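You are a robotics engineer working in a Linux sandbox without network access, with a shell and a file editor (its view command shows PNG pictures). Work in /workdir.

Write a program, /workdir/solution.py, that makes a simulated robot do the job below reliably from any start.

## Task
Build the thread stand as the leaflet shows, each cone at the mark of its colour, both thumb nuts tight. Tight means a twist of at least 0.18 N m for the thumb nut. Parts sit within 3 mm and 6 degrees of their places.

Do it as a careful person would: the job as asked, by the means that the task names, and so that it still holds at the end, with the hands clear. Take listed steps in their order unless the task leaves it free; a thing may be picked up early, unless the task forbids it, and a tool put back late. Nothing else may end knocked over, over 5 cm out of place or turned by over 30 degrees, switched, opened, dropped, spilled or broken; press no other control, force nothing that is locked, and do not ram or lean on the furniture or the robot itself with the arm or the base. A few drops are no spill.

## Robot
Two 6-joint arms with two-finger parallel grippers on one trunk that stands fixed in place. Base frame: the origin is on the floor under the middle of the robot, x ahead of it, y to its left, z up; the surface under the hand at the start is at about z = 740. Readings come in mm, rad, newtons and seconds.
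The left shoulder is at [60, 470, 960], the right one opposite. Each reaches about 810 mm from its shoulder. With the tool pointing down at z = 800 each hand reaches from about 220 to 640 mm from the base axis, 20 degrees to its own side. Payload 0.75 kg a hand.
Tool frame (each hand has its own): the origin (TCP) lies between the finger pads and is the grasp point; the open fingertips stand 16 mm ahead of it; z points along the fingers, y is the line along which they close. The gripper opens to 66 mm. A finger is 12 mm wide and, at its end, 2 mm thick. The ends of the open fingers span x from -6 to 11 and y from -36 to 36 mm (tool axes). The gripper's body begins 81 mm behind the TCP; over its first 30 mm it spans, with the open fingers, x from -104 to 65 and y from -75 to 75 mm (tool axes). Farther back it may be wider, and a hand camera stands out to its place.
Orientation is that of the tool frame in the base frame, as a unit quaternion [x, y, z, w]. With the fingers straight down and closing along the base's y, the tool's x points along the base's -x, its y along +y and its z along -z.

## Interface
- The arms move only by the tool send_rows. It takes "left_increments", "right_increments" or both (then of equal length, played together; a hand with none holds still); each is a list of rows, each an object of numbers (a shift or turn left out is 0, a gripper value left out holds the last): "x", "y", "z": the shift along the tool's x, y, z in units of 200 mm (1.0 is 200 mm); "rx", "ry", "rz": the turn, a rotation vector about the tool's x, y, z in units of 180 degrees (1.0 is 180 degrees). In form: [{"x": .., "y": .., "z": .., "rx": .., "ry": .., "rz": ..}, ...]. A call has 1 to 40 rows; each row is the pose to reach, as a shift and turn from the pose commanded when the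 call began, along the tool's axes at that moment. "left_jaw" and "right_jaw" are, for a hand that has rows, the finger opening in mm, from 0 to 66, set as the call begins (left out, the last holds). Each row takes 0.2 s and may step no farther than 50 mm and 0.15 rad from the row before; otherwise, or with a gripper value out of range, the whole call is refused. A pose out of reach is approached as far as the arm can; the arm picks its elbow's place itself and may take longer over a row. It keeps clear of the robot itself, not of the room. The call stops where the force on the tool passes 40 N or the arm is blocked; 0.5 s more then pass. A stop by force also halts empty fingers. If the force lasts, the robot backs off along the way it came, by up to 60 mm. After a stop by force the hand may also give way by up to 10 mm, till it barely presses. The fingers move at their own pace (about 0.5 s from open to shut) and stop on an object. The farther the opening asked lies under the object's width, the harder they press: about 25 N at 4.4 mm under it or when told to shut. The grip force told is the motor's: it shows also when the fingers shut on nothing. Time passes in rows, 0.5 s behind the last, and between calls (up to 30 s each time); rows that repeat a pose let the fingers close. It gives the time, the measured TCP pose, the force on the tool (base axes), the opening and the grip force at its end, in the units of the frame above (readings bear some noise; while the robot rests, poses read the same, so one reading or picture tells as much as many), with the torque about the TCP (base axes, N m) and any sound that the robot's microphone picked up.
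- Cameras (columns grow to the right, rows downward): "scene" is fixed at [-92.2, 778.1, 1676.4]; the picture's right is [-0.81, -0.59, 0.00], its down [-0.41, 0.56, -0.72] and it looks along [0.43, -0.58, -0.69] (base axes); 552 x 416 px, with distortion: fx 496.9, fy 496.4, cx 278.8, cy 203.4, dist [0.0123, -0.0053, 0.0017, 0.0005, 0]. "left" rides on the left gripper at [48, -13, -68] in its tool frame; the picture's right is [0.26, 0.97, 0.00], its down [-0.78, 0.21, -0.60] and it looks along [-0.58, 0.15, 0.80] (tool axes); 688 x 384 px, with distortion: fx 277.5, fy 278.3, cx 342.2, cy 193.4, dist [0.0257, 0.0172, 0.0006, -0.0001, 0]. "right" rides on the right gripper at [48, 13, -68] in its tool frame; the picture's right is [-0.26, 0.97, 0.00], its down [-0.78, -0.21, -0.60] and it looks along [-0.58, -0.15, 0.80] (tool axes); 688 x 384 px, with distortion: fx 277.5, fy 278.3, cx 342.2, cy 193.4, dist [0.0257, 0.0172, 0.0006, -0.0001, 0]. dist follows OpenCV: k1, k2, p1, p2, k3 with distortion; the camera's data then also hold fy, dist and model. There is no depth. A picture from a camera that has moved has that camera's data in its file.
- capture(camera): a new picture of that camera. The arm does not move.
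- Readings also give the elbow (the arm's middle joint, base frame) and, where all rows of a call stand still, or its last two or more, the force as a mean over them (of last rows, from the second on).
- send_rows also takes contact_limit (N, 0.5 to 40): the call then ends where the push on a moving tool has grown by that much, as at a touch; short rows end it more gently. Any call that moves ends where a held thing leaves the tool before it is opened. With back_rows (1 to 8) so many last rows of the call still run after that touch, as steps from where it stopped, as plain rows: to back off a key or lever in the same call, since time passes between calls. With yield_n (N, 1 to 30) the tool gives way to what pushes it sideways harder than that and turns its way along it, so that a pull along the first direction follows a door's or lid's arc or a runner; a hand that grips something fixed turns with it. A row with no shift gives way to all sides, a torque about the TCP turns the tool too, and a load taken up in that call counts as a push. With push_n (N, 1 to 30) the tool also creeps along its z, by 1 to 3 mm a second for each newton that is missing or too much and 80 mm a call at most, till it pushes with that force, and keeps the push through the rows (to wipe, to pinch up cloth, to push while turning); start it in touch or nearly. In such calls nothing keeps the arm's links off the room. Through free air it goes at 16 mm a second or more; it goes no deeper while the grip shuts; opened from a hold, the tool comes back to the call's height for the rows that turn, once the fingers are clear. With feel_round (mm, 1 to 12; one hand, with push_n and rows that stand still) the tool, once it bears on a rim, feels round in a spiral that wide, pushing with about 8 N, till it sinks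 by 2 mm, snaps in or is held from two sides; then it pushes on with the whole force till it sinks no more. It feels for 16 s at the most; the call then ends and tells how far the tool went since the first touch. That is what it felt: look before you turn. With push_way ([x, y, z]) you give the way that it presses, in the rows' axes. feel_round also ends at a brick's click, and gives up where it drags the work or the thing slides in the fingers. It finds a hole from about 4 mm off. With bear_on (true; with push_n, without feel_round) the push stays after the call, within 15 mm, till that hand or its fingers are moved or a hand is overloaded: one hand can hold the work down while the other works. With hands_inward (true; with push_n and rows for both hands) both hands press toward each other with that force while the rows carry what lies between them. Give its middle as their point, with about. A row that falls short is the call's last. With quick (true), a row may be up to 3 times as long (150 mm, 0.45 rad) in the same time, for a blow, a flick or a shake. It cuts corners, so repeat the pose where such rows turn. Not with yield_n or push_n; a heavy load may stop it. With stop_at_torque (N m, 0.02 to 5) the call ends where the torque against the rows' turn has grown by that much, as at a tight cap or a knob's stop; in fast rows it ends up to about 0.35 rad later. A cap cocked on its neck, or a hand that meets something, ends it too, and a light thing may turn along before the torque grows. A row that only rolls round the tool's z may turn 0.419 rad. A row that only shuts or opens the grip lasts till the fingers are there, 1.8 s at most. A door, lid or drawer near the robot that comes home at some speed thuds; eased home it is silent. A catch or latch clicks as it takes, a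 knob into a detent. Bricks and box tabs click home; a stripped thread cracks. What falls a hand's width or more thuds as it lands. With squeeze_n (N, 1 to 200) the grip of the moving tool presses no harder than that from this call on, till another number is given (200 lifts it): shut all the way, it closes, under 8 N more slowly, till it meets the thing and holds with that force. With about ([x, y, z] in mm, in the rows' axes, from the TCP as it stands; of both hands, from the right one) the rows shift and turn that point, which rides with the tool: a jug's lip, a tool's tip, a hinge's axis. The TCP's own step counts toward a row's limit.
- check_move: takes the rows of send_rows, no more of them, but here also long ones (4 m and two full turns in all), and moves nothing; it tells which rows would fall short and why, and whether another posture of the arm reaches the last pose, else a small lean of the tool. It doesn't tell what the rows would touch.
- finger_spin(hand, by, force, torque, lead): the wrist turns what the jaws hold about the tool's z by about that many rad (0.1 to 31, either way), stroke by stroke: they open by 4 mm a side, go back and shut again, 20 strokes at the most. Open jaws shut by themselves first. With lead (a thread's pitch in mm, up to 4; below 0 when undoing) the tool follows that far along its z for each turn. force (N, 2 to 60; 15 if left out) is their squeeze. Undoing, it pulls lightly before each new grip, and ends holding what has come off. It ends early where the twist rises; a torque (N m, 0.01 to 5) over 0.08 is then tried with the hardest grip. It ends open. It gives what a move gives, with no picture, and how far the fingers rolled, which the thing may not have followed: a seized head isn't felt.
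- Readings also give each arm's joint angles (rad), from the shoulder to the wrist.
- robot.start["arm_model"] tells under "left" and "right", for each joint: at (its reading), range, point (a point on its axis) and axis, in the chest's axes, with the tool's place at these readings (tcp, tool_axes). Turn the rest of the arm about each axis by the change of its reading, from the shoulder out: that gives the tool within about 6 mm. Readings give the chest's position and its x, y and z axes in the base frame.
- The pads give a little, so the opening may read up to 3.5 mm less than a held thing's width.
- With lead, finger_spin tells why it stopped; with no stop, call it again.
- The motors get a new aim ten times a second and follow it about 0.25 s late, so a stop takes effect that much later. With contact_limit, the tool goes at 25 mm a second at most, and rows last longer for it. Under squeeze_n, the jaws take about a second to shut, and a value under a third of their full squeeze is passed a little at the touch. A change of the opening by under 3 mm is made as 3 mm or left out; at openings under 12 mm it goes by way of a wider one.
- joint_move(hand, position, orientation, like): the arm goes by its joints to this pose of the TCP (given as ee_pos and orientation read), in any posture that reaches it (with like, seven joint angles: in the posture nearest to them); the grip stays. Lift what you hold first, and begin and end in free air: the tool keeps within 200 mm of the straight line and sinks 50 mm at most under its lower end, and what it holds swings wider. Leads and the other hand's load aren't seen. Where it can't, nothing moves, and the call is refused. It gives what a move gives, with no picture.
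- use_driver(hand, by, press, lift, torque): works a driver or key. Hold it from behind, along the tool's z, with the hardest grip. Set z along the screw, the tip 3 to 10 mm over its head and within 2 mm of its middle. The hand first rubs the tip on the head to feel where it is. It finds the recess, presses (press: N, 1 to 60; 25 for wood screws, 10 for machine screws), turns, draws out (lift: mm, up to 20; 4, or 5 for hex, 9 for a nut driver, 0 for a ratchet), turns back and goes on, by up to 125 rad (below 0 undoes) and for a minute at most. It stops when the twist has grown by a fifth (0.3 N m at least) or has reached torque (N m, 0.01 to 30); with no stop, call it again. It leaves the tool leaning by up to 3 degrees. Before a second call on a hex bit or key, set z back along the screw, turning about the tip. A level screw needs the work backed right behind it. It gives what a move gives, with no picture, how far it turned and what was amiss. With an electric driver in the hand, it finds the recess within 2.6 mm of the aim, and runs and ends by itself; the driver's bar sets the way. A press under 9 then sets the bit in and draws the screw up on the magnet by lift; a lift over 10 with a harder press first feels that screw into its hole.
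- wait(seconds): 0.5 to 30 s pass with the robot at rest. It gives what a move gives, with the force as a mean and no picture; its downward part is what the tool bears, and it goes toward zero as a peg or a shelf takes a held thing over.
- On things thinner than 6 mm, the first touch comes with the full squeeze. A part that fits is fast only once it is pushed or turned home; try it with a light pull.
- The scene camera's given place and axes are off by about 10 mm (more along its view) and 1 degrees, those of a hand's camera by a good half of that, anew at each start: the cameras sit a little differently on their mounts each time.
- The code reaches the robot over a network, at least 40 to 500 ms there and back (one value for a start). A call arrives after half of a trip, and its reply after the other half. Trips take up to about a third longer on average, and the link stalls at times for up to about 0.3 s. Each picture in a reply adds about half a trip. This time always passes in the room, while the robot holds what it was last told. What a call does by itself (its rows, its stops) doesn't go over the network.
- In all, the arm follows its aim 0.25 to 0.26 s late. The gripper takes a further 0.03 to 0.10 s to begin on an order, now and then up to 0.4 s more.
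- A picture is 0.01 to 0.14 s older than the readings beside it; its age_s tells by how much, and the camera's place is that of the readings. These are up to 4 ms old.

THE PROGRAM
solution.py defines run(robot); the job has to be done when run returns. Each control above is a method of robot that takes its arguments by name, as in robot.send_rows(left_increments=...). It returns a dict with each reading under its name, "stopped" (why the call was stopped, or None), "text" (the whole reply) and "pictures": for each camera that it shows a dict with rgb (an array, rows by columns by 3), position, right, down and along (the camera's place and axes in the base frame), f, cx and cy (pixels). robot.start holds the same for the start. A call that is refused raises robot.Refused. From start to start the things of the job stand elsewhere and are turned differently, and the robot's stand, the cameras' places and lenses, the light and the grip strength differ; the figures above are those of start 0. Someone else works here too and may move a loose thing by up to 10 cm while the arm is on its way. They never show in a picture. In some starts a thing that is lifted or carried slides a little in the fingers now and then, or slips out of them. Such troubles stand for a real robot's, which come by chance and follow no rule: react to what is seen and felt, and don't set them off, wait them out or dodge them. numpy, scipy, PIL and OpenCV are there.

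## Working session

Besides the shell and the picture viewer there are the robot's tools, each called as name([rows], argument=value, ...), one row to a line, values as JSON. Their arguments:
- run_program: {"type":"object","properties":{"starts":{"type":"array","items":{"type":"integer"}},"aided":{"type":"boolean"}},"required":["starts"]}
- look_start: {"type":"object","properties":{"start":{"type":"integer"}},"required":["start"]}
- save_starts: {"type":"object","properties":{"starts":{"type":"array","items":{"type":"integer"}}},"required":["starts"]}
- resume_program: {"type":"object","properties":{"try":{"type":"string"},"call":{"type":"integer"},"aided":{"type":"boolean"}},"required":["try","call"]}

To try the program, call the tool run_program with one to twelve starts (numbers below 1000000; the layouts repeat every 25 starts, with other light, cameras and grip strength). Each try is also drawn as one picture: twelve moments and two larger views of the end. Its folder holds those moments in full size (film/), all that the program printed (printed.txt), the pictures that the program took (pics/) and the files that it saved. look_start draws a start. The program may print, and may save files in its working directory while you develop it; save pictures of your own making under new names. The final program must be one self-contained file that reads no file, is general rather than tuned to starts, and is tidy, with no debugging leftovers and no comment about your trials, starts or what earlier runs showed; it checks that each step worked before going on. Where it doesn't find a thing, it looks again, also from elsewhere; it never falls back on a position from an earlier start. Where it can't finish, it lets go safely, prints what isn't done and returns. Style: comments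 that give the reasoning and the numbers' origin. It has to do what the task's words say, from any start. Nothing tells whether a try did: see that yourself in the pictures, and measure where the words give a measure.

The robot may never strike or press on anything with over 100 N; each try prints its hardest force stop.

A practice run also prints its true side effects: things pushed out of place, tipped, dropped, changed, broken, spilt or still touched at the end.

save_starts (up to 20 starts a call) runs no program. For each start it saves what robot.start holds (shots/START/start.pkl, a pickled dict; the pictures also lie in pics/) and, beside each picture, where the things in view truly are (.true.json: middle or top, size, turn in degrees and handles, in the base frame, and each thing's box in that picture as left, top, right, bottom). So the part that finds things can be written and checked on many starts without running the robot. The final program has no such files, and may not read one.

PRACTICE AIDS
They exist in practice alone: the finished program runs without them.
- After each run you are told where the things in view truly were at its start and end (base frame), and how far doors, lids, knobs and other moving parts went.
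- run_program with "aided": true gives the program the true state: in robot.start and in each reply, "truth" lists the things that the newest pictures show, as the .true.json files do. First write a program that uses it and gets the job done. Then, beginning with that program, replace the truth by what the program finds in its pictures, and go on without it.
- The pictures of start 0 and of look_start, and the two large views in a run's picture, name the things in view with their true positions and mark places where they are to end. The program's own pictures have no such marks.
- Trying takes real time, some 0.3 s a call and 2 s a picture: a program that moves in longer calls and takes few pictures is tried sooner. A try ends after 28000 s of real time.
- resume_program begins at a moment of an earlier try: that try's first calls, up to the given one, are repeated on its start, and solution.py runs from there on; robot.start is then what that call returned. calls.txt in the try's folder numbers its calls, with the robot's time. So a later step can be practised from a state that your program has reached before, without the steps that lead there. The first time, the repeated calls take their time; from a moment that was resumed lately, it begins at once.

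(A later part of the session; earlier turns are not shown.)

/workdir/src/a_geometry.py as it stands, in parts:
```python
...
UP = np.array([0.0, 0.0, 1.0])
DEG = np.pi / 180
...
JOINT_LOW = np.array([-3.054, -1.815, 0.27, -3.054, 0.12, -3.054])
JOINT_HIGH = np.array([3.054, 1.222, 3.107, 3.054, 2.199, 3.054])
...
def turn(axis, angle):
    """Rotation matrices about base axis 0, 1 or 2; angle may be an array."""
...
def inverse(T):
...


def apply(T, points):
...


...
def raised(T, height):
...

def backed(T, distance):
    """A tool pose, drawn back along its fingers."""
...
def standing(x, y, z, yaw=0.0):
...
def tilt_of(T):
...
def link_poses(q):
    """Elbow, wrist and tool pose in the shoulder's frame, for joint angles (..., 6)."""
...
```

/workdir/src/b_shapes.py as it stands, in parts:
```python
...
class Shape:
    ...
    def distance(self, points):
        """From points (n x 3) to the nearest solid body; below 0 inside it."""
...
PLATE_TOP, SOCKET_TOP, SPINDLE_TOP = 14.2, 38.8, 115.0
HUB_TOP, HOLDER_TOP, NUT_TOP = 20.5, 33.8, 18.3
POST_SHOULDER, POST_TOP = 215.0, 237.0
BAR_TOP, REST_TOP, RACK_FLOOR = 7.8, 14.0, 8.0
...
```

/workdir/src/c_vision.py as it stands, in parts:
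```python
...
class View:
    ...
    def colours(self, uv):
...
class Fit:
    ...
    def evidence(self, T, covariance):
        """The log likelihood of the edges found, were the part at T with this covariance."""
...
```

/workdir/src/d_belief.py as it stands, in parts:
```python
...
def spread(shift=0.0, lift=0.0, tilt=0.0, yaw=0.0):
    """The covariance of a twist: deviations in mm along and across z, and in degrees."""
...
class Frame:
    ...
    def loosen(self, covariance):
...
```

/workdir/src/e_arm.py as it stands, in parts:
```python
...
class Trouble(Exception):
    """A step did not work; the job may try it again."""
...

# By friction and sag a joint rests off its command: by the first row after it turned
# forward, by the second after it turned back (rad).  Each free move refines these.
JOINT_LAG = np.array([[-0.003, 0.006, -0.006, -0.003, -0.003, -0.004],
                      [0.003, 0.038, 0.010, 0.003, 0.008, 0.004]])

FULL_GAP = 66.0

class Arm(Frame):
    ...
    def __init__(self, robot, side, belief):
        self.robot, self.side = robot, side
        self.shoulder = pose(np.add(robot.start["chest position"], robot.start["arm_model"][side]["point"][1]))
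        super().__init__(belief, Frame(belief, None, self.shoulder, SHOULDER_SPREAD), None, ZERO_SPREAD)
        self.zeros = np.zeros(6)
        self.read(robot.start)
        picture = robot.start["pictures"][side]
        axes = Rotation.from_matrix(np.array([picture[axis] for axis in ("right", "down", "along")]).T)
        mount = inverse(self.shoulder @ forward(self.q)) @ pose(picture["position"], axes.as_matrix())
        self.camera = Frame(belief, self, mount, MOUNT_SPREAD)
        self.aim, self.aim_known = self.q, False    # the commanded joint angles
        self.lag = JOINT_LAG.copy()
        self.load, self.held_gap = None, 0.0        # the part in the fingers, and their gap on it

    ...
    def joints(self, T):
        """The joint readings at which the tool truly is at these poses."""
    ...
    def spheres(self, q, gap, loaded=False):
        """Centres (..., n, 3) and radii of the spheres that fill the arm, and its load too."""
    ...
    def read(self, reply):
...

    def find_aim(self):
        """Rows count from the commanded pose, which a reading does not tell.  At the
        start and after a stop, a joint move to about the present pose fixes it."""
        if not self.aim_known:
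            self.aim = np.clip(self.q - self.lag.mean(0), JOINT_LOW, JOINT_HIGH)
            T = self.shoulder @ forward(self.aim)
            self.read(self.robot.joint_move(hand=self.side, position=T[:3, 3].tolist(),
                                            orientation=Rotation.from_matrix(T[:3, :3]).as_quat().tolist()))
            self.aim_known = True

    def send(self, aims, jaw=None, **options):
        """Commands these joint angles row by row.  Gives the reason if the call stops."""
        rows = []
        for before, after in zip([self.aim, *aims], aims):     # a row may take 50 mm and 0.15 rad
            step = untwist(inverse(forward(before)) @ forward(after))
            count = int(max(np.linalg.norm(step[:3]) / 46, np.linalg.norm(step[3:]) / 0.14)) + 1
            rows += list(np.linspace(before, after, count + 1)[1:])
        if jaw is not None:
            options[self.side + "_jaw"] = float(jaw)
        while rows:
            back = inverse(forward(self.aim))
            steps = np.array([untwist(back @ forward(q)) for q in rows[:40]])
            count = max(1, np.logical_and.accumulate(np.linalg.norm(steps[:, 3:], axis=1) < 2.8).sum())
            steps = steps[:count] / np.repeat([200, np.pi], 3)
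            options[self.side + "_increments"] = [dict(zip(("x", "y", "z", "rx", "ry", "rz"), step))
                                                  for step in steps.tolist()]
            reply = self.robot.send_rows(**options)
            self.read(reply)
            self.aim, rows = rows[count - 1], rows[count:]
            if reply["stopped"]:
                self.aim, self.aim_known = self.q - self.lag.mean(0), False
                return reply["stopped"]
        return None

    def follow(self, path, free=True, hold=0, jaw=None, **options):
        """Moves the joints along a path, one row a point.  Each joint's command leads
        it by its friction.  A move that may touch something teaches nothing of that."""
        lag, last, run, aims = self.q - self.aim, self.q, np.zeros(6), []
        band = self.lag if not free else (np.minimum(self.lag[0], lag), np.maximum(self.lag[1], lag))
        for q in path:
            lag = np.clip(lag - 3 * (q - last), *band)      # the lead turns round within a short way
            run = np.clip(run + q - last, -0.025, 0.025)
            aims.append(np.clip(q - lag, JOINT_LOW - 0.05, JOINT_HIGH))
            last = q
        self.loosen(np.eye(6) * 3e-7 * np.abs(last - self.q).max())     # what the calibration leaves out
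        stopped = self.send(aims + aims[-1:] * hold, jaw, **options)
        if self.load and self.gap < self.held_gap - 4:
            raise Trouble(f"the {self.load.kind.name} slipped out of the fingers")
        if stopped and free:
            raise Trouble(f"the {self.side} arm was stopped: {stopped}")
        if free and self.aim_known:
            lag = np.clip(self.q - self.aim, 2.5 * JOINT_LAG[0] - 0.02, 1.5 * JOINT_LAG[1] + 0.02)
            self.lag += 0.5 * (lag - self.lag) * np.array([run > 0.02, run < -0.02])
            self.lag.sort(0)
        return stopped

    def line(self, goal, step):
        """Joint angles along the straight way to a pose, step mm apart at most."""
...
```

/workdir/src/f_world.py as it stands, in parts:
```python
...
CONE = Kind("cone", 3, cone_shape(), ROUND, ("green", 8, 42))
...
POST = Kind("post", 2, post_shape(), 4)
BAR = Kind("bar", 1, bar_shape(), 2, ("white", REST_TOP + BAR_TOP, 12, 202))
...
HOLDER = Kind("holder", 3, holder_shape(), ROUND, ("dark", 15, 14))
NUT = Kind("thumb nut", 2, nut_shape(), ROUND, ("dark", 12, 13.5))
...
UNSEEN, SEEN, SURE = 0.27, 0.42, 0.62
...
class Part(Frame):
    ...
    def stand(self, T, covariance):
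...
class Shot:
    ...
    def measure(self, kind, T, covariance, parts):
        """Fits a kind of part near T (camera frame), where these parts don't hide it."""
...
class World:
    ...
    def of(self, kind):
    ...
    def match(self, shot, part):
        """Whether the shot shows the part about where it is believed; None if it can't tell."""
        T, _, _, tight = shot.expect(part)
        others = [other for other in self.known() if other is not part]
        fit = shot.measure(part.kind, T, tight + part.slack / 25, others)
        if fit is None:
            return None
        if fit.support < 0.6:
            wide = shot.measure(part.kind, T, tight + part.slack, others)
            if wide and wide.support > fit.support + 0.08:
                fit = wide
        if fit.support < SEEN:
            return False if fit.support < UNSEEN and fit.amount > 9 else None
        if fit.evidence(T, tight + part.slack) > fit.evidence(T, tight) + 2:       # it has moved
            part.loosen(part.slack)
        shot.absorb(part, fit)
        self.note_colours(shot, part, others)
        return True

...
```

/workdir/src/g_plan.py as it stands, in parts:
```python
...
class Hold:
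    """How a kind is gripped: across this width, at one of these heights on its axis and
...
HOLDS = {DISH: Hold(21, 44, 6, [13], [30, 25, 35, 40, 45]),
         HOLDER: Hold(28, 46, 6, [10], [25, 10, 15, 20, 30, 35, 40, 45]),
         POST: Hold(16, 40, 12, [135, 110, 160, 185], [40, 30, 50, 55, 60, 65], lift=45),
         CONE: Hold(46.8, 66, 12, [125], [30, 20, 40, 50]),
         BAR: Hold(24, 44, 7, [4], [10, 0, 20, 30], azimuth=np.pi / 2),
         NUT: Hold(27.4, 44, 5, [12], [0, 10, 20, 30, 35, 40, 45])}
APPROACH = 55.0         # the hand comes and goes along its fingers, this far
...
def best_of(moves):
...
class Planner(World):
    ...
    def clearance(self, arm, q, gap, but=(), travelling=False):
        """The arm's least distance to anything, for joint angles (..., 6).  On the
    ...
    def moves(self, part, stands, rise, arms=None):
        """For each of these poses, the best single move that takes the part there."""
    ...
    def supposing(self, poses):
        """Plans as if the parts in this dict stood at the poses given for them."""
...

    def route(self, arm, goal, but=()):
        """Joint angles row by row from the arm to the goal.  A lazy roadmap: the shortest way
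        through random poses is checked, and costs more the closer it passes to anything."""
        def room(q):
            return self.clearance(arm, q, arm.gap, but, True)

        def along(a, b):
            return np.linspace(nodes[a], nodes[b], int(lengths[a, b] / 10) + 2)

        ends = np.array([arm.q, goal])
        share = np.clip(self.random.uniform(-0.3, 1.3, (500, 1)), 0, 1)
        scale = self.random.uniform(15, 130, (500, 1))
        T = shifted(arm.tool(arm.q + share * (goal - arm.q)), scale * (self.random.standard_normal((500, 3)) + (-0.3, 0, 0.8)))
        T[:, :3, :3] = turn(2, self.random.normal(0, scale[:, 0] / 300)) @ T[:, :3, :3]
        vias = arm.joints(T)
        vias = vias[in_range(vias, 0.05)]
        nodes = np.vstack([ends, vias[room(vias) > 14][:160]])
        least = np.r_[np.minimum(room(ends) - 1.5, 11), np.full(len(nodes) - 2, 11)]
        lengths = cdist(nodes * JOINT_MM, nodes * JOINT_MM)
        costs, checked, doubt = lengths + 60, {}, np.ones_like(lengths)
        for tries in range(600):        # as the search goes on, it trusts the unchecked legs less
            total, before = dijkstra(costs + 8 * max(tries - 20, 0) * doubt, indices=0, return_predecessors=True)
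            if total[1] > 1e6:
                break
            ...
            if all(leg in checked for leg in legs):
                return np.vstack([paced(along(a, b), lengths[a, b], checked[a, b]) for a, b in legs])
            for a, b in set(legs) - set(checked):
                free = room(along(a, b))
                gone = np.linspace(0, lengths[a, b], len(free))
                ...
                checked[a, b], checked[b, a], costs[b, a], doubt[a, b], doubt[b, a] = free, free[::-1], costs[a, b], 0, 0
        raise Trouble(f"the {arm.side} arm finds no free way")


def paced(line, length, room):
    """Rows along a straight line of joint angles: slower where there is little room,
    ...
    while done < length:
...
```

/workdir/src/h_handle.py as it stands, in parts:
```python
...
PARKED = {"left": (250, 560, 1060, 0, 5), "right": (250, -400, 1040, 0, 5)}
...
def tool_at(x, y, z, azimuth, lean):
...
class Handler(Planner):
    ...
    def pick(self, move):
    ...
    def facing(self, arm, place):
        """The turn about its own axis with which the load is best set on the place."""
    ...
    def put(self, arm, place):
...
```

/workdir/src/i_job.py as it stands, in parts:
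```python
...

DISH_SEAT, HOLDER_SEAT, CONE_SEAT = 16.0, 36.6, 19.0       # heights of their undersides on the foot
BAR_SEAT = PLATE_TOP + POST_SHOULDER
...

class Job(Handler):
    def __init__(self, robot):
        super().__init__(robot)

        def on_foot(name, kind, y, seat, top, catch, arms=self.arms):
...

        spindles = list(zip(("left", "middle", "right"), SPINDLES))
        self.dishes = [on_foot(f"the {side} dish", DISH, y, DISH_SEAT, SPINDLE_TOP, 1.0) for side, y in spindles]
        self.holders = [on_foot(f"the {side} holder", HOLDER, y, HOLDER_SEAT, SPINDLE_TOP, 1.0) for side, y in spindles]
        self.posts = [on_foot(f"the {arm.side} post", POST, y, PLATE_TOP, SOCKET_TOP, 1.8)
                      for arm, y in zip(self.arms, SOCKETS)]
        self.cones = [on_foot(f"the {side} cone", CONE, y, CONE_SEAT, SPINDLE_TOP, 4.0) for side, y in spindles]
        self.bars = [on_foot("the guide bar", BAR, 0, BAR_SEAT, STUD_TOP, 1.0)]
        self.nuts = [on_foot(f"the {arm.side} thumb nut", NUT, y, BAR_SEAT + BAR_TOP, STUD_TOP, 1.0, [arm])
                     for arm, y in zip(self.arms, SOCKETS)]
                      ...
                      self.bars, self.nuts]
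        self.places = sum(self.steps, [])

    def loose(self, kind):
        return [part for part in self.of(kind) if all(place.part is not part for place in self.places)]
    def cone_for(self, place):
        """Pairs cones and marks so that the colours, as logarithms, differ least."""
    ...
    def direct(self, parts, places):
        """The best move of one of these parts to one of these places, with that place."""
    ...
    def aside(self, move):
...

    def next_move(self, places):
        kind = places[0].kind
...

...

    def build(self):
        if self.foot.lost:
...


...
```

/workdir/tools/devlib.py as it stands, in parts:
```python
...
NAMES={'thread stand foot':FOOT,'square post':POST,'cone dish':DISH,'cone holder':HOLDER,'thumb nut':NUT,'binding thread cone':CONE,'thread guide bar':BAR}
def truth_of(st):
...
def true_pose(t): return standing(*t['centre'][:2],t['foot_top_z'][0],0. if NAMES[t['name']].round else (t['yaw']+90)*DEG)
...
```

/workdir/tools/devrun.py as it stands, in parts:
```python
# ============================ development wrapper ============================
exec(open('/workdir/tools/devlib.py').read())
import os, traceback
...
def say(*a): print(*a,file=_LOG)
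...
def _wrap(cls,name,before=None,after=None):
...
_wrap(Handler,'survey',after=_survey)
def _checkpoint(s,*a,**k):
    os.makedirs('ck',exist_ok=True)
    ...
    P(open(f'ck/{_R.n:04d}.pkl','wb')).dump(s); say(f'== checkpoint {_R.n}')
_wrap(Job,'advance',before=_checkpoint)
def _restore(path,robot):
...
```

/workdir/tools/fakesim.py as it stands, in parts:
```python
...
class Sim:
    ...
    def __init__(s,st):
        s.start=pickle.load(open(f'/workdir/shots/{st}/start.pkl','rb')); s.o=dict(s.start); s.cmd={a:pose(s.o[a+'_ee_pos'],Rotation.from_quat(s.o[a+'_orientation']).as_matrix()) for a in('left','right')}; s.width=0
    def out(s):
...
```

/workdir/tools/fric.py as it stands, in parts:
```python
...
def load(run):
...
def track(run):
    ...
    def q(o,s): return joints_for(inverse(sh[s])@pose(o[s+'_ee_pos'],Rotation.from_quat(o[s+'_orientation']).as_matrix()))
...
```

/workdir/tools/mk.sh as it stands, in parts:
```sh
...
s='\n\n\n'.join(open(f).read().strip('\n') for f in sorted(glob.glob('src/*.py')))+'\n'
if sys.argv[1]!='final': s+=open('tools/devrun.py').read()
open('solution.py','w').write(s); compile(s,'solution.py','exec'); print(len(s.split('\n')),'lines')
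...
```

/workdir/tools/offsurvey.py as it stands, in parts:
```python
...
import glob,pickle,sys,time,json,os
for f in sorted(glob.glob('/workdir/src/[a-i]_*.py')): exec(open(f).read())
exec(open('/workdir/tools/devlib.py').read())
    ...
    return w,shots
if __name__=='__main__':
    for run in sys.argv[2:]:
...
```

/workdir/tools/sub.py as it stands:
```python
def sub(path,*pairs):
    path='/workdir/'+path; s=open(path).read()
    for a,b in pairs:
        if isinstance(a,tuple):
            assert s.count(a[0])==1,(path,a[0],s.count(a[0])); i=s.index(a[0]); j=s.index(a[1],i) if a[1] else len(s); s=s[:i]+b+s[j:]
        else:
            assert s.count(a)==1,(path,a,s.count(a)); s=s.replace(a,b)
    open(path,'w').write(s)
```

```bash
cd /workdir && cat > /tmp/t.py <<'E'
exec(open('/workdir/tools/fric.py').read().split("if __name__")[0])
np.set_printoptions(precision=2,suppress=True,linewidth=170)
def arms(q):
    e,w,T=link_poses(q*(0,1,1,1,1,1)); h=w+100*T[:3,2]
    return e[0],w[0],h[0],T[0,3],(h-w)@ (turn(1,q[1]+q[2])@turn(2,q[3]))[:,0]*0+np.cross(h-w,-UP)@(turn(1,q[1]+q[2])@turn(2,q[3]))[:,1]
for run in ['008_start1','008_start5','010_start1','010_start5','011_start3','011_start9']:
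    rec=track(run)
    for side in('left','right'):
        out=''
        for j in(1,2,4):
            for way in(1,-1):
                X=[];Y=[]
                for r in rec:
                    if r['side']!=side or np.linalg.norm(r['F'])>7.5 or (run[:3]=='011' and r['gap']<20): continue
                    path=np.r_[r['a0'][j],r['aims'][:,j]]; d=np.diff(path); run_=0
                    for x in d: run_=np.clip(run_+x,-.06 if j==1 else -.03,.06 if j==1 else .03)
                    if run_*way>(.055 if j==1 else .028) and (r['q1']-r['q0'])[j]*way>.01:
                        e,w,h,t,p=arms(r['q1']); X.append({1:.35*e+.25*w+.4*h,2:.3*(w-e)+.5*(h-e),4:p}[j]); Y.append((r['q1']-r['aims'][-1])[j]*1000)
                if len(X)>5:
                    k=np.polyfit(X,Y,1); out+=f' | j{j}{"+-"[way<0]} n{len(X)} x{np.mean(X):.0f}±{np.std(X):.0f} y{np.mean(Y):.0f} k{k[0]*100:.1f} r{np.std(Y-np.polyval(k,X)):.1f}'
        if out: print(run[2:],side[0],out)
E
python /tmp/t.py; sed -n '20,$p' runs/011_start9/log.txt | grep -E "glide|PICK|PUT" | sed 's/  */ /g; s/rot.*F/F/' | cut -c1-120 | head -32
```

```text
8_start1 l  | j1+ n13 x417±51 y4 k5.8 r3.4 | j1- n13 x354±106 y45 k9.7 r1.5 | j2+ n16 x225±16 y-1 k1.2 r2.8 | j2- n13 x227±10 y16 k-34.6 r5.6 | j4+ n14 x24±31 y-4 k14.0 r4.9 | j4- n25 x18±34 y6 k5.9 r3.7
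8_start1 r  | j1+ n9 x423±50 y8 k2.4 r3.7 | j1- n11 x275±143 y36 k8.6 r1.7 | j2+ n15 x229±33 y-2 k-0.1 r2.7 | j2- n13 x232±29 y9 k-5.5 r5.5 | j4+ n11 x-3±41 y-3 k4.9 r4.9 | j4- n23 x23±32 y6 k8.9 r3.5
8_start5 l  | j1+ n13 x451±34 y8 k0.9 r1.5 | j1- n11 x356±111 y42 k10.5 r1.9 | j2+ n14 x231±15 y-1 k13.0 r3.2 | j2- n18 x236±14 y12 k-0.8 r4.6 | j4+ n18 x20±32 y-4 k2.2 r6.0 | j4- n22 x7±42 y3 k5.5 r4.8
8_start5 r  | j1+ n10 x417±43 y7 k6.0 r1.5 | j1- n12 x301±146 y39 k9.4 r2.0 | j2+ n11 x225±33 y-4 k-5.9 r3.4 | j2- n12 x213±28 y10 k-4.0 r3.7 | j4+ n8 x-24±40 y-3 k1.8 r3.5 | j4- n21 x21±37 y6 k7.0 r4.3
0_start1 l  | j1+ n21 x301±38 y-1 k2.3 r2.6 | j1- n25 x272±38 y36 k9.6 r2.1 | j2+ n57 x258±5 y2 k-4.9 r3.5 | j2- n29 x257±7 y19 k-2.2 r4.1 | j4+ n28 x36±10 y-6 k-1.9 r3.9 | j4- n59 x37±10 y4 k9.5 r3.6
0_start5 l  | j1+ n21 x289±35 y3 k5.2 r1.4 | j1- n24 x249±39 y30 k8.9 r1.5 | j2+ n57 x258±2 y1 k-39.7 r3.2 | j2- n30 x256±3 y14 k14.1 r2.8 | j4+ n28 x35±5 y-2 k-1.5 r3.4 | j4- n58 x35±5 y6 k8.6 r3.5
1_start3 l  | j1+ n7 x326±62 y1 k7.1 r3.4 | j1- n7 x274±90 y35 k11.3 r1.8 | j2+ n7 x247±8 y0 k0.7 r2.5 | j2- n9 x237±13 y15 k15.0 r4.7 | j4- n11 x29±19 y5 k2.4 r4.2
1_start9 l  | j1+ n8 x408±27 y3 k6.9 r9.0 | j1- n7 x281±111 y33 k8.3 r2.5 | j2+ n8 x245±10 y3 k-14.7 r5.2 | j2- n8 x239±16 y17 k-4.7 r16.3 | j4- n10 x15±29 y2 k-1.6 r9.3
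 #27 t54 l glide z159.5 miss [-1.43 1.64 -6.83] F [-3.7 2.3 0.1] g40.0 lag [-4 3 16 -9 2 0] 
 #29 t56 l glide z150.9 miss [1.03 0.92 0.1 ] F [-3.8 3.4 0.1] g40.0 lag [-2 6 11 -7 7 6] 
 #30 t57 l glide z147.7 miss [ 0.77 -0.06 -0.96] F [-1. 0.7 1. ] g40.0 lag [-2 7 1 -8 8 5] 
 #32 t60 l glide z52.7 miss [ -6.73 4.55 -19.16] F [-0.7 1. -3.4] g15.4 lag [-1 54 15 -3 -2 -2] 
#33 t60 PUT the right post at [ 429. -115. 754.]
 #36 t72 l glide z48.8 miss [ 2.78 -1.63 2.04] F [ 2.4 -3.3 -0.4] g15.4 lag [ 2 27 -11 16 9 -15] 
 #38 t74 l glide z44.8 miss [-0.86 0.66 -2.74] F [ 2.4 -2.9 -0.2] g15.4 lag [ 0 28 -6 16 7 -10] 
 #39 t74 l glide z41.8 miss [-1.7 -1.28 0.67] F [ 1.9 -2.9 -0.7] g15.4 lag [-3 22 -1 7 5 -5] 
 #40 t76 l glide z29.8 miss [-1.01 0.33 -2.35] F [ 0.5 -2.6 -0.7] g15.4 lag [-1 9 0 4 6 -6] 
 #42 t78 l glide z18.2 miss [ 0.15 -0.1 -1.78] F [ 0.5 -0.6 0.7] g15.4 lag [ 2 9 -1 7 2 -8] 
 #43 t79 l glide z12.7 miss [ 0.08 -2.23 3.42] F [1.9 1.1 6.2] g15.4 lag [ 2 3 -3 2 3 -11] 
 #46 t82 l glide z185.8 miss [ -4.14 0.48 -20.17] F [ 4.3 -4.4 -1.6] g40.4 lag [-6 46 8 5 -9 -3] 
#47 t82 PICK post at [591. 252. 748.] by left lean 40 score 10.6
 #52 t92 l glide z186.9 miss [-1.33 -0.09 0.08] F [-4.1 1.1 -0.3] g40.4 lag [ 0 -2 24 10 -1 -8] 
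 #54 t93 l glide z176.7 miss [1.09 0.16 0.06] F [-4.1 0.7 -0.2] g40.4 lag [ 3 0 23 -2 -1 10] 
 #55 t94 l glide z172.9 miss [ 1.73 0.33 -0.52] F [-4.6 1.9 -0.9] g40.4 lag [ 5 6 14 -2 5 6] 
 #57 t98 l glide z52.8 miss [-0.06 2.02 -8.07] F [-0.4 -0.1 -3.5] g15.4 lag [ 1 53 16 3 -5 3] 
#58 t98 PUT the left post at [419. 258. 754.]
 #61 t108 l glide z48.7 miss [ 0.81 -0.95 0.64] F [ 1.1 -0.3 0.4] g15.4 lag [ 3 7 -5 -6 3 7] 
 #63 t110 l glide z44.7 miss [-1.36 -0.9 -2.29] F [-0.3 0.3 -0.9] g15.4 lag [ 1 10 -5 -1 3 6] 
 #64 t110 l glide z41.7 miss [-0.59 -1.36 -1.67] F [ 1.5 -3.8 0.8] g15.4 lag [-7 19 -5 -8 1 2] 
 #65 t112 l glide z29.7 miss [ 1.3 -1.98 -0.54] F [ 0.7 -2.2 0.1] g15.4 lag [-4 4 -3 -8 -4 3] 
 #67 t114 l glide z18.1 miss [-0.79 0.27 -0.08] F [-1.5 0.1 2.4] g15.4 lag [ 2 10 -9 -7 10 3] 
 #68 t115 l glide z12.6 miss [ 0.47 -0.15 5.22] F [-0.3 -1.6 12.7] g15.4 lag [ -1 0 -10 0 14 10] 
 #71 t118 l glide z220.5 miss [-0.12 0.05 -0.6 ] F [-4.4 3.9 -0.5] g40.4 lag [ 3 4 18 -9 -6 -5] 
```

```bash
cd /workdir && python tools/mont.py v/a.png 2 1 runs/011_start3/ov/00{28,33,80,82}.jpg
```

```text
(no output)
```

View /workdir/v/a.png

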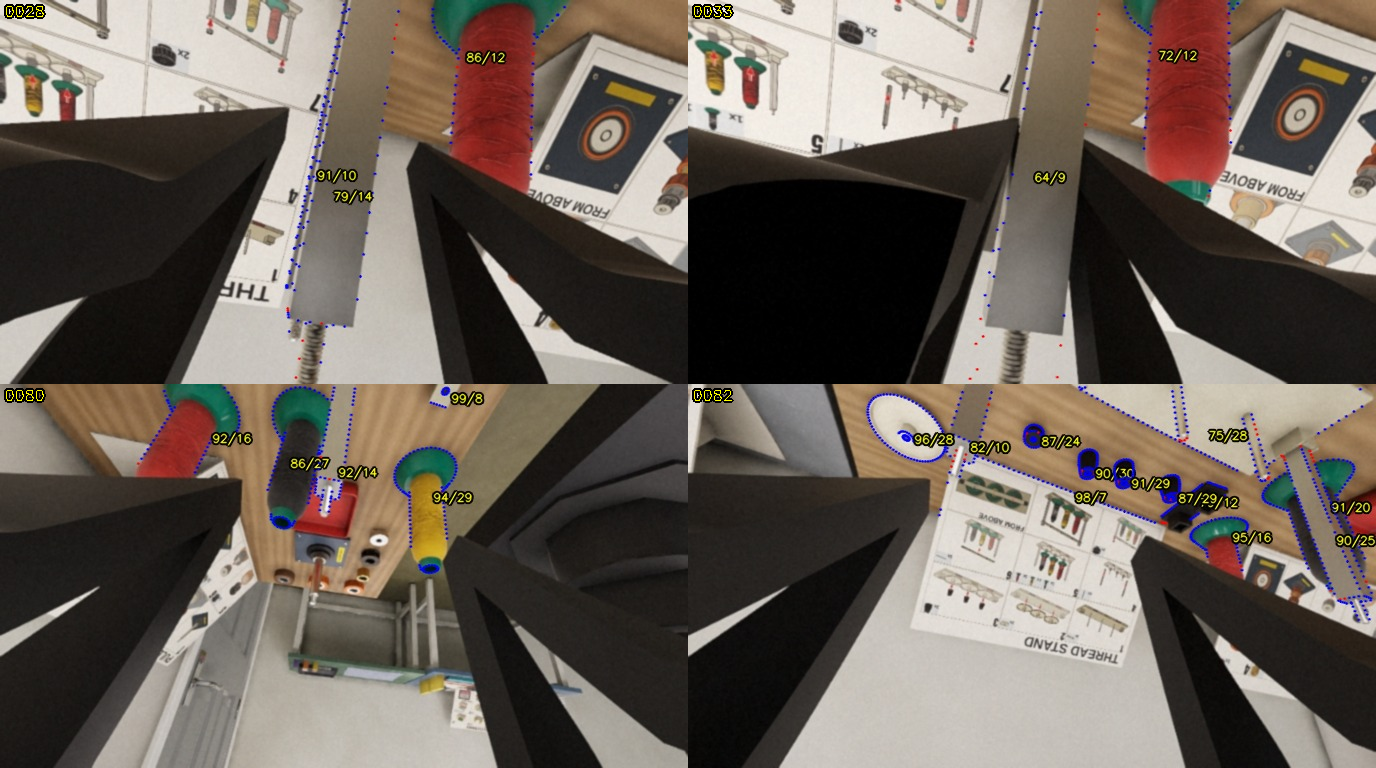

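```bash
cd /workdir && df -h . | tail -1 && cat > /tmp/e.py <<'E'
exec(open('/workdir/tools/sub.py').read())
sub('src/e_arm.py',
 (("# By friction and sag a joint","FULL_GAP ="),'''# A joint rests off its command by its sag, give or take its friction (rad).  Both grow with
# the lever at which the arm's weight acts on it (mm); the figures are fitted to free moves.
SAG = np.array([0, 6.8, 3.5, 15, 15, 0]) * 1e-5
FRICTION = np.array([3, 10, 6, 4, 4, 4]) * 1e-3
LOAD_FRICTION = np.array([0, 2.8, 0, 0, 0, 0]) * 1e-5

'''),
 ("        self.lag = JOINT_LAG.copy()\n","        self.extra_lag = np.zeros((2, 6))           # what this arm's own moves add to those figures\n"),
 ('''    def find_aim(self):''','''    def lags(self, q):
        """How far the joints rest off their commands at q: after turning forward, and back."""
        elbow, wrist, tool = link_poses(q + 1e-4 * np.eye(7, 6, -1))
        height = 0.35 * elbow[:, 2] + 0.45 * wrist[:, 2] + 0.2 * tool[:, 2, 3]      # of the centre of mass
        lever = (height[0] - height[1:]) / 1e-4
        return np.sort(SAG * lever + np.outer((-1, 1), FRICTION + LOAD_FRICTION * np.abs(lever)) + self.extra_lag, 0)

    def find_aim(self):'''),
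 ("np.clip(self.q - self.lag.mean(0), JOINT_LOW","np.clip(self.q - self.lags(self.q).mean(0), JOINT_LOW"),
 ("self.q - self.lag.mean(0), False","self.q - self.lags(self.q).mean(0), False"),
 (("        lag, last, run, aims = self.q","        self.loosen(np.eye(6) * 3e-7"),'''        last, run, aims = self.q, np.zeros(6), []
        low, high = self.lags(last)
        lag = last - self.aim
        beyond = (lag - np.clip(lag, low, high)) * free
        strain = lag - beyond - (low + high) / 2
        for q in path:
            low, high = self.lags(q)
            turned = strain - 3 * (q - last)        # the lead turns round within a short way
            strain = np.clip(turned, (low - high) / 2, (high - low) / 2)
            beyond = beyond * np.exp(-np.abs(q - last) / 0.03)
            run = np.clip(run + q - last, -0.025, 0.025)
            aims.append(np.clip(q - (low + high) / 2 - strain - beyond, JOINT_LOW - 0.05, JOINT_HIGH))
            last = q
'''),
 (("            lag = np.clip(self.q - self.aim, 2.5","        return stopped\n\n    def line"),'''            surprise = np.clip(self.q - self.aim - self.lags(self.q), -0.012, 0.012)
            self.extra_lag += 0.3 * surprise * np.array([run > 0.02, run < -0.02])
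'''),
)
sub('src/f_world.py',
 (("        if fit.support < 0.6:\n","        if fit.support < SEEN:"),'''        slack = part.slack
        # A held part may have slid far, and along a post most edges still fit then.
        for wider, good in ((slack, 0.85), (6 * slack, 0.8)) if part is shot.arm.load else ((slack, 0.6),):
            wide = fit.support < good and shot.measure(part.kind, T, tight + wider, others)
            if wide and wide.support > fit.support + 0.08:
                fit, slack = wide, wider
'''),
 ('''        if fit.evidence(T, tight + part.slack) > fit.evidence(T, tight) + 2:       # it has moved
            part.loosen(part.slack)''','''        if fit.evidence(T, tight + slack) > fit.evidence(T, tight) + 2:        # it has moved
            part.loosen(slack)'''))
sub('src/g_plan.py',
 ("POST: Hold(16, 40, 12, [135, 110, 160, 185], [40, 30, 50, 55, 60, 65], lift=45)","POST: Hold(16, 40, 12, [165, 150, 180], [35, 25, 40, 45, 50, 55, 60], lift=40)"),
 ('''        vias = arm.joints(T)
''','''        steps = np.array([20, 45, 80, 130, 200.0])      # straight up or back from either end is often the way
        vias = arm.joints(np.vstack([away(end, steps) for away in (raised, backed) for end in arm.tool(ends)] + [T]))
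'''))
sub('src/i_job.py',
 (("DISH_SEAT, HOLDER_SEAT","\n\nclass Job"),'''SEAT = 16.0         # the height on the foot at which dishes and posts come to rest
STUD_TOP = SEAT + POST_TOP


class Span(Place):
    """The bar's place.  The posts have some play, so it is reckoned from where their tops are."""

    def __init__(self, foot, posts, arms):
        super().__init__("the guide bar", BAR, foot, pose((SEAT + POST_SHOULDER) * UP), arms, POST_TOP - POST_SHOULDER)
        self.posts = posts

    def shoulders(self):
        return np.array([apply((place.part or place).pose, POST_SHOULDER * UP) for place in self.posts])

    @property
    def pose(self):
        left, right = self.shoulders()
        return standing(*(left + right) / 2, np.arctan2(right[0] - left[0], left[1] - right[1]))
'''),
 ("DISH, y, DISH_SEAT,","DISH, y, SEAT,"),("HOLDER_SEAT, SPINDLE","SEAT + HUB_TOP, SPINDLE"),("POST, y, PLATE_TOP,","POST, y, SEAT,"),("CONE_SEAT","SEAT + 3"),
 ('[on_foot("the guide bar", BAR, 0, BAR_SEAT, STUD_TOP, 1.0)]','[Span(self.foot, self.posts, self.arms)]'),
 ("BAR_SEAT + BAR_TOP","SEAT + POST_SHOULDER + BAR_TOP"),
 (("    def next_move(","    def build("),'''    def finished(self, kinds=(POST, CONE, BAR)):
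        """Poses for the loose parts of these kinds, as on the finished stand."""
        return {part: place.pose for kind in kinds for part, place in
                zip(self.loose(kind), (place for place in self.places if place.kind is kind and not place.part))}

    def bring_out_nut(self):
        """The nuts lie behind the foot, where the finished stand will bar the way.  Gives a
        move to a spot from which the hand that is to turn one can take it later, if needed."""
        later, nuts = self.finished(), self.loose(NUT)
        for place in self.nuts:
            with self.supposing(later):
                ready = self.direct(nuts, [place])
            if ready and ready[0].score > 9:
                nuts.remove(ready[0].part)
                continue
            move = best_of(move for nut in nuts for move in self.relays(nut, place, later))
            if move and move.score > (ready[0].score + 3 if ready else 0):
                return self.aside(move)
            if ready:
                nuts.remove(ready[0].part)
        with self.supposing(later):     # what is left can change hands later, if some hand can get at it
            nuts = [nut for nut in nuts if not self.direct([nut], self.nuts)]
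        return self.aside(best_of(move for nut in nuts for place in self.nuts for move in self.relays(nut, place, later)))

    def clear_way(self, parts, places):
        """A move that takes a cone, or a small part, out of the way of these parts."""
        for other in self.loose(CONE) + self.loose(NUT) + self.loose(HOLDER):
            with self.supposing({other: raised(other.pose, -500)}):
                if other in parts or not self.direct(parts, places):
                    continue
            goal = next(place for place in self.places if place.kind is other.kind and not place.part)
            for move in sorted(self.relays(other, goal), key=lambda move: -move.score):
                with self.supposing({other: move.goal}):
                    if self.direct(parts, places):
                        return self.aside(move)
        return None

    def next_move(self, places):
        kind = places[0].kind
        parts = [self.cone_for(places[0])] if kind is CONE else self.loose(kind)
        if kind is POST and not self.nuts_out:
            found = self.bring_out_nut()
            if found:
                return found
            self.nuts_out = True
        relays = (move for part in parts for place in places for move in self.relays(part, place))
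        return (self.direct(parts, places) or kind not in (POST, BAR) and self.aside(best_of(relays))
                or self.clear_way(parts, places))

    def open_places(self):
        step = next((step for step in self.steps if not all(place.part for place in step)), [])
        return [place for place in step if not place.part]

    def advance(self):
        if not self.open_places():
            return False
        found = self.next_move(self.open_places())
        if not found:
            raise Trouble("no way")
        move, place = found
        self.pick(move)
        self.put(move.arm, place)
        return True

'''),
 ("        self.places = sum(self.steps, [])\n","        self.places = sum(self.steps, [])\n        self.nuts_out = False\n"))
sub('tools/devrun.py',
 (("def _checkpoint(","_wrap(Job,'advance'"),'''def _dump(s,path):
    os.makedirs(os.path.dirname(path),exist_ok=True)
    class P(pickle.Pickler):
        def persistent_id(_,o): return ('kind',o.name) if isinstance(o,Kind) else ('robot',) if isinstance(o,_Rec) else ('class',o.__name__) if isinstance(o,type) and globals().get(o.__name__) is o else None
    keep=s.open_view
    if path[0]=='l': s.open_view={}
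    P(open(path,'wb')).dump(s); s.open_view=keep
def _checkpoint(s,*a,**k): _dump(s,f'ck/{_R.n:04d}.pkl'); say(f'== checkpoint {_R.n}')
_wrap(World,'look',before=lambda s,arm,*a,**k:_dump(s,f'lk/{_R.n+1:04d}.pkl'))
'''))
E
python /tmp/e.py; cat > tools/offplan.py <<'E'
import glob,pickle,sys,time,json
for f in sorted(glob.glob('/workdir/src/[a-i]_*.py')): exec(open(f).read())
exec(open('/workdir/tools/devlib.py').read())
class Fake:
    def __init__(s,start): s.start=start
def setup(st):
    w=Job(Fake(pickle.load(open(f'/workdir/shots/{st}/start.pkl','rb')))); tr=truth_of(st)
    for t in tr:
        if t['name'] in NAMES: next(p for p in w.of(NAMES[t['name']]) if p.lost).stand(true_pose(t),spread())
    a,b=(p.pose[:3,3] for p in w.of(POST)); w.rack.stand(standing(*(a+b)[:2]/2,740,np.arctan2(*(b-a)[1::-1])),spread())
    w.rests.stand(raised(w.bar.pose,-14),spread()); w.leaflet.stand(standing(650,55+50*round((w.foot.pose[1,3]-55)/50-.01),740),spread())
    for k,c in enumerate(np.random.default_rng(st).permutation(w.of(CONE))): c.colours=[(0,2,np.eye(3)[k]*100+20)]; w.foot.colours.append((k,2,np.eye(3)[k]*100+20))
    for a in w.arms: a.q=a.joints(tool_at(*PARKED[a.side]))
    return w
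def lean_of(T): return round(180-tilt_of(T)/DEG)
def go(w,arm,T):
    try: w.route(arm,arm.joints(T)); r=''
    except Trouble: r='!ROUTE'
    arm.q=arm.joints(T); return r
if __name__=='__main__':
  for st in map(int,sys.argv[1:]):
    w=setup(st); s=f'{st}:'; t=time.time()
    for _ in range(30):
        places=w.open_places()
        if not places: break
        f=w.next_move(places)
        if not f:
            s+=' FAIL'+places[0].kind.name; p=w.loose(places[0].kind)[0]; p.stand(places[0].pose,spread()); places[0].part=p; continue
        m,pl=f; arm=m.arm; part=m.part; o=w.other(arm); o.q=o.joints(tool_at(*PARKED[o.side])); arm.gap=HOLDS[part.kind].opening
        tag=f'{part.kind.name.split()[-1][0]}{arm.side[0].upper()}{lean_of(m.grip)}:{m.score:.0f}'
        tag+=go(w,arm,backed(part.pose@m.grip,APPROACH)); arm.q=arm.joints(raised(part.pose@m.grip,HOLDS[part.kind].lift))
        part.put(arm,inverse(m.grip),spread()); arm.load=part; arm.gap=HOLDS[part.kind].width
        T=pl.pose@w.facing(arm,pl); tag+=go(w,arm,raised(T@m.grip,pl.rise+22)); arm.load=None; part.stand(T,spread()); arm.q=arm.joints(backed(T@m.grip,APPROACH))
        if pl.parent: pl.part=part; s+=' '+tag
        else: s+=f' ({tag}@{T[0,3]:.0f},{T[1,3]:.0f})'
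    print(s,'%.0fs'%(time.time()-t),flush=True)
E
export OMP_NUM_THREADS=1; (python tools/offplan.py 0 1 2 3 4 5 6 7 8 9 > /tmp/p1 2>&1 &) ; timeout 560 python tools/offplan.py 10 11 12 13 14 15 16 17 18 19 > /tmp/p2 2>&1; sleep 5; cat /tmp/p1 /tmp/p2
```

```text
/dev/vda        252G  2.5G   79G   3% /
0: dR30:14 dR30:12 (dR30:12@287,-175) dL30:12 hL25:12 hL20:10 (cL30:11!ROUTE@563,25) hL25:12!ROUTE!ROUTE (nR30:9@353,-165) pL45:10 pL35:12 cL20:9 cL30:11 cL20:10 bL10:13 nR10:13 (nR20:7!ROUTE@343,55) nL0:13 60s
1: dR30:13 dR30:12 dL40:10 hL25:14 hL25:13 hL25:12 (nR0:14@283,-15) pL40:12 pL35:12 cL20:10 cL20:10 cL30:10 bL10:13 nL0:14 nR30:7 25s
2: dR30:12 dR40:11 dL40:10 hL25:14 hL25:12 hL25:9 (nL20:12@333,-105) pL35:13 pL35:12 cL20:10 cL30:11 cL20:9 bL10:13 nR10:13 (nR20:12!ROUTE@333,-5) nL0:14!ROUTE 37s
3: dR30:14 dL30:12 (dR25:12@417,-115) dL30:12 hL25:14 hL25:12 hL25:12 (nL20:12@323,-65) pL35:13 pL35:13 cL30:10 cL20:10 cL20:10 bL10:13 nL10:13 nR20:12 34s
4: dR30:14 dR30:12 FAILdish hL25:13!ROUTE hL25:12!ROUTE!ROUTE hL40:10 (nR10:12@343,5) pL45:11 pL35:12 cL30:9 cL20:10 cL30:10 bL10:13 nR10:13 nL0:12 34s
5: dR30:14 dR40:11 (dR30:12@347,-145) dL30:12 hL25:13 hL25:13 hL30:11 (nL20:12@353,-115) (nL35:10@373,-145) pL40:12 pL35:12 cL30:10 cL20:10 cL20:10 bL10:13 nR10:12 nL20:12!ROUTE 37s
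6: dR30:13 dR30:12 (dR30:12@337,-155) dL30:12 hL25:14 hR35:13 hL20:11 (nR10:13@313,-85) pL35:12 pL35:12 cL20:10 cL20:10 cL30:11 bL10:13 nR10:13 (nR30:11!ROUTE@283,145) nL0:14 29s
7: dR30:14 dL30:12 (dR25:12@437,-105) dL30:12 hL25:14 hL25:13 hL25:12 (nL20:12@313,-95) (nL30:11@383,-85) pL35:13 pL35:13 cL20:10 cL20:10!ROUTE cL30:11 bL10:13 nL10:13 nR20:11 34s
8: dR30:14 dR30:12 (dR30:10@287,-205) dL40:10 hL25:14 hR30:12 hL25:12 (nR0:12@273,65) pL50:9 pL35:12 cL30:10 cL20:10 cL20:9 bL10:11 nL0:14 nR20:11 26s
9: dR30:13 dR30:12 (dR30:12@287,-125) dL30:12 hL25:14 hL25:14 (hR35:12@553,15) hL25:12 (nR10:13@273,-75) pL45:11 pL35:12 cL30:9!ROUTE cL30:11 cL20:10!ROUTE bL10:13 nL0:14 nR20:11 43s
10: dR30:14 dR30:12 (dR30:10@287,-205) dL40:10 hL25:14 hL25:13 hL25:12 (nR10:12@283,-145) (nR20:12@553,-185) pL50:9 pL35:12 cL30:11 cL20:10 cL20:10 bL10:13 nR0:14 nL20:12 34s
11: dR30:14 dR30:12 (dR30:11@287,-195) dL35:11 hL25:13 hR45:5 (cL30:10!ROUTE@593,125) hL35:11!ROUTE!ROUTE (nR10:13@273,-105) (nR30:10@593,-135) pL45:10 pL35:12 cL30:9 cL30:11 cL20:9 bL10:13 nR10:13 (nR20:12!ROUTE@343,55) nL0:13 49s
12: dR35:12!ROUTE dR30:12 (dR30:11@287,-195) dL35:11 hL25:13 hL25:12 hL20:5!ROUTE (nR10:13@273,-105) (nL30:10@353,-155) pL50:9 pL35:12 cL30:11 cL20:10 cL20:9 bL10:12 nR0:13 nL30:10!ROUTE 45s
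13: dR35:13 dL30:12 (dR25:12@437,-105) dL30:12 hL25:14 hL25:12 (cL30:11!ROUTE@383,-95) hL35:11!ROUTE (nR20:12@353,55) pL35:13 pL35:12 cL30:11 cL20:10 cL20:10 bL10:13 nL0:13 nR35:10 49s
14: dR30:13 dR30:12 (dR30:12@297,-175) dL30:12 hL25:12 hL30:12 hL35:11 (nR10:13@273,-115) pL45:10 pL35:12 cL30:9 cL30:11 cL20:10!ROUTE bL10:13 nL10:13 nR30:10 32s
15: dR30:14 dL30:12 dL35:11 hL25:13 hL25:12 hL25:12 (nL10:13@563,195) pL35:13 pL35:12 cL20:10 cL20:10 cL30:11 bL0:12 nL10:13 nR20:12 22s
16: dR30:12 dR30:12 (dR35:5@327,-185) dL40:9 hL25:13 hR25:12 FAILholder (nR20:11@343,-95) pL40:11 pL35:12 cL20:10 cL30:11 cL20:10 bL10:13 nR0:12 (nR45:7!ROUTE@283,205) nL0:14 30s
17: dR30:14 dR30:12 (dR30:12@287,-145) dL30:12 hL25:14 hL25:13 (cL30:11!ROUTE@553,25) hL25:12!ROUTE (nR20:11@343,85) pL45:8 pL35:12 cL30:9 cL20:10 cL30:11 bL10:13 nL0:13 nR30:10 43s
18: dR30:14 dL30:12 (dR25:12@417,-115) dL30:12 hL25:14 hL25:12 (cL30:10!ROUTE@553,185) hL40:6!ROUTE (nL30:10@363,-95) pL35:13 pL35:13 cL20:10 cL20:10 cL30:11 bL10:13 nR10:11 (nR35:10!ROUTE@293,175) nL0:14 52s
19: dR30:13 dR30:12 (dR30:11@287,-195) dL35:11 hL25:14 hL25:13 hL40:3 (nR10:13@273,-75) pL50:9 pL35:12 cL30:10 cL20:10 cL30:10 bL20:12 nL0:14 nR30:10 22s
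```

```bash
cd /workdir && cat > /tmp/t.py <<'E'
src=open('/workdir/tools/offplan.py').read()
src=src.replace("except Trouble: r='!ROUTE'","""except Trouble:
        r='!ROUTE'; ends=np.array([arm.q,arm.joints(T)])
        print('  fail',arm.side,arm.load and arm.load.kind.name,arm.tool(ends)[:,:3,3].round(),'room',w.clearance(arm,ends,arm.gap,(),True),'static',w.clearance(arm,ends,arm.gap),'q',ends[1],flush=True)
        for q in ends:
            c,rad=arm.spheres(q,arm.gap,True); d=w.distance(c,70,[arm.load])-rad; k=d.argmin(); o=w.other(arm); oc,orad=o.spheres(o.q,o.gap)
            print('     nearest',k,len(c),c[k].round(),rad[k],d[k].round(1),'other',((cdist(c,oc)-orad).min(1)-rad-15).min().round())
        pickle.dump((ends,),open('/tmp/f.pkl','wb'))""")
exec(src)
E
export OMP_NUM_THREADS=1; (python /tmp/t.py 9 2 > /tmp/p1 2>&1 &); python /tmp/t.py 12 4 >/tmp/p2 2>&1; sleep 3; cat /tmp/p1 /tmp/p2 | grep -v "^[0-9]" | tr -s ' ' | tr -d '\n' | sed 's/fail/\nfail/g'
```

```text
 
fail left cone [[ 304. 452. 895.] [ 433. -39. 1007.]] room [23.3 21. ] static [90.33 64.57] q [-0.92 0.67 0.83 -0.05 1.12 0.1 ] nearest 44 110 [258. 443. 765.] 2.0 23.3 other 741.0 nearest 78 110 [434. -84. 877.] 2.0 21.0 other 290.0 
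fail left cone [[ 431. 358. 895.] [ 427. 183. 1007.]] room [23.3 21.9] static [34.04 48.05] q [-0.81 0.31 1.37 0.35 1.4 -1.42] nearest 44 110 [384. 349. 765.] 2.0 23.3 other 647.0 nearest 93 110 [433. 227. 877.] 2.0 21.9 other 448.0 
fail right thumb nut [[561. -57. 788.] [333. -6. 785.]] room [19.38 20. ] static [19.38 39.37] q [ 1.04 0.67 1.56 0.01 0.56 -0.01] nearest 73 75 [ 485. -128. 986.] 35.0 19.4 other 615.0 nearest 52 75 [341. -3. 762.] 2.0 20.0 other 482.0 
fail left None [[ 250. 560. 1060.] [ 335. -8. 818.]] room [213.21 14.62] static [223.33 14.62] q [-1.05 0.86 1.03 0. 1.26 -0. ] nearest 30 57 [ 248. 583. 1044.] 0.0 213.2 other 739.0 nearest 14 57 [380. 9. 902.] 19.0 14.6 other 296.0 
fail right dish [[ 717. -240. 788.] [ 439. 55. 900.]] room [23. 25.77] static [40.89 49.02] q [ 1.03 0.78 1.03 -0.38 0.82 0.67] nearest 63 90 [ 720. -186. 765.] 2.0 23.0 other 763.0 nearest 61 90 [445. 67. 880.] 2.0 25.8 other 424.0 
fail left holder [[690. 344. 785.] [440. 167. 897.]] room [12.91 24. ] static [12.91 49.17] q [-0.66 0.33 1.73 -0.06 0.74 0.15] nearest 10 78 [682. 292. 867.] 19.0 12.9 other 670.0 nearest 60 78 [447. 155. 877.] 2.0 24.0 other 485.0 
fail left None [[ 250. 560. 1060.] [ 338. -129. 811.]] room [204.35 39.78] static [217.62 39.78] q [-1.15 0.95 0.97 0.08 0.7 -0.15] nearest 30 57 [ 248. 583. 1044.] 0.0 204.4 other 739.0 nearest 14 57 [362. -74. 888.] 19.0 39.8 other 225.0 
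fail left None [[ 250. 560. 1060.] [ 534. 105. 810.]] room [204.29 29.17] static [217.6 29.21] q [-0.68 0.77 1.3 0.11 0.64 -0.23] nearest 30 57 [ 248. 584. 1044.] 0.0 204.3 other 739.0 nearest 30 57 [549. 124. 794.] 0.0 29.2 other 489.0 
fail left None [[409. 86. 847.] [549. 353. 810.]] room [27.58 19.6 ] static [31.45 19.6 ] q [-0.08 0.63 1.57 -0.55 0.87 1.58] nearest 30 57 [429. 99. 831.] 0.0 27.6 other 415.0 nearest 15 57 [492. 380. 884.] 19.0 19.6 other 704.0 
fail left holder [[555. 330. 785.] [423. -41. 897.]] room [23. 24.] static [27.44 48.66] q [-0.93 0.75 1.01 -0.07 0.94 0.16] nearest 44 78 [544. 320. 765.] 2.0 23.0 other 693.0 nearest 55 78 [428. -29. 877.] 2.0 24.0 other 293.0
```

```bash
cd /workdir && cat > /tmp/t.py <<'E'
src=open('/workdir/tools/offplan.py').read().split("if __name__")[0]
exec(src)
import inspect
s=open('/workdir/src/g_plan.py').read(); s=s[s.index("    def route("):s.index("def paced")]
s=s.replace('''        raise Trouble(f"the {arm.side} arm finds no free way")''','''        ok=[k for k in checked if costs[k]<1e6]; print(tries,len(nodes),len(checked),len(ok),sum(0 in k for k in ok),sum(1 in k for k in ok),total[1]); print([(k,checked[k].min().round()) for k in list(checked)[-12:]])
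        raise Trouble("x")''')
exec("class P2(Job):\n"+s); w=setup(4); w.__class__=P2; arm=w.left; arm.gap=44
for k in range(3):
    try: t=time.time(); print(len(w.route(arm,np.array([-0.68,0.77,1.3,0.11,0.64,-0.23]))),time.time()-t)
    except Trouble: pass
E
python /tmp/t.py; sed -n '/def route/,/^def paced/p' src/g_plan.py | tail -28
```

```text
37 3.7999134063720703
599 162 1328 128 108 20 5728.082887666093
[((np.int32(113), 1), np.float64(-11.0)), ((1, np.int32(113)), np.float64(-11.0)), ((np.int32(113), np.int32(83)), np.float64(-11.0)), ((np.int32(83), np.int32(113)), np.float64(-11.0)), ((np.int32(113), np.int32(6)), np.float64(-11.0)), ((np.int32(6), np.int32(113)), np.float64(-11.0)), ((np.int32(113), np.int32(7)), np.float64(-7.0)), ((np.int32(7), np.int32(113)), np.float64(-7.0)), ((np.int32(113), np.int32(141)), np.float64(3.0)), ((np.int32(141), np.int32(113)), np.float64(3.0)), ((np.int32(113), np.int32(8)), np.float64(-6.0)), ((np.int32(8), np.int32(113)), np.float64(-6.0))]
599 162 1320 120 98 22 5811.063913273333
[((np.int32(72), np.int32(16)), np.float64(-9.0)), ((np.int32(16), np.int32(72)), np.float64(-9.0)), ((np.int32(72), np.int32(17)), np.float64(-2.0)), ((np.int32(17), np.int32(72)), np.float64(-2.0)), ((np.int32(72), np.int32(22)), np.float64(-12.0)), ((np.int32(22), np.int32(72)), np.float64(-12.0)), ((np.int32(72), np.int32(140)), np.float64(-8.0)), ((np.int32(140), np.int32(72)), np.float64(-8.0)), ((np.int32(72), np.int32(135)), np.float64(-12.0)), ((np.int32(135), np.int32(72)), np.float64(-12.0)), ((np.int32(72), np.int32(75)), np.float64(-10.0)), ((np.int32(75), np.int32(72)), np.float64(-10.0))]
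        T = shifted(arm.tool(arm.q + share * (goal - arm.q)), scale * (self.random.standard_normal((500, 3)) + (-0.3, 0, 0.8)))
        T[:, :3, :3] = turn(2, self.random.normal(0, scale[:, 0] / 300)) @ T[:, :3, :3]
        steps = np.array([20, 45, 80, 130, 200.0])      # straight up or back from either end is often the way
        vias = arm.joints(np.vstack([away(end, steps) for away in (raised, backed) for end in arm.tool(ends)] + [T]))
        vias = vias[in_range(vias, 0.05)]
        nodes = np.vstack([ends, vias[room(vias) > 14][:160]])
        least = np.r_[np.minimum(room(ends) - 1.5, 11), np.full(len(nodes) - 2, 11)]
        lengths = cdist(nodes * JOINT_MM, nodes * JOINT_MM)
        costs, checked, doubt = lengths + 60, {}, np.ones_like(lengths)
        for tries in range(600):        # as the search goes on, it trusts the unchecked legs less
            total, before = dijkstra(costs + 8 * max(tries - 20, 0) * doubt, indices=0, return_predecessors=True)
            if total[1] > 1e6:
                break
            legs, b = [], 1
            while b:
                legs, b = [(before[b], b), *legs], before[b]
            if all(leg in checked for leg in legs):
                return np.vstack([paced(along(a, b), lengths[a, b], checked[a, b]) for a, b in legs])
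            for a, b in set(legs) - set(checked):
                free = room(along(a, b))
                gone = np.linspace(0, lengths[a, b], len(free))
                floor = np.minimum(11, np.minimum(least[a] + 0.15 * gone, least[b] + 0.15 * gone[::-1]))
                costs[a, b] += 1e7 if (free < floor).any() else 1.5 * np.maximum(32 - free, 0).sum()
                checked[a, b], checked[b, a], costs[b, a], doubt[a, b], doubt[b, a] = free, free[::-1], costs[a, b], 0, 0
        raise Trouble(f"the {arm.side} arm finds no free way")


def paced(line, length, room):
```

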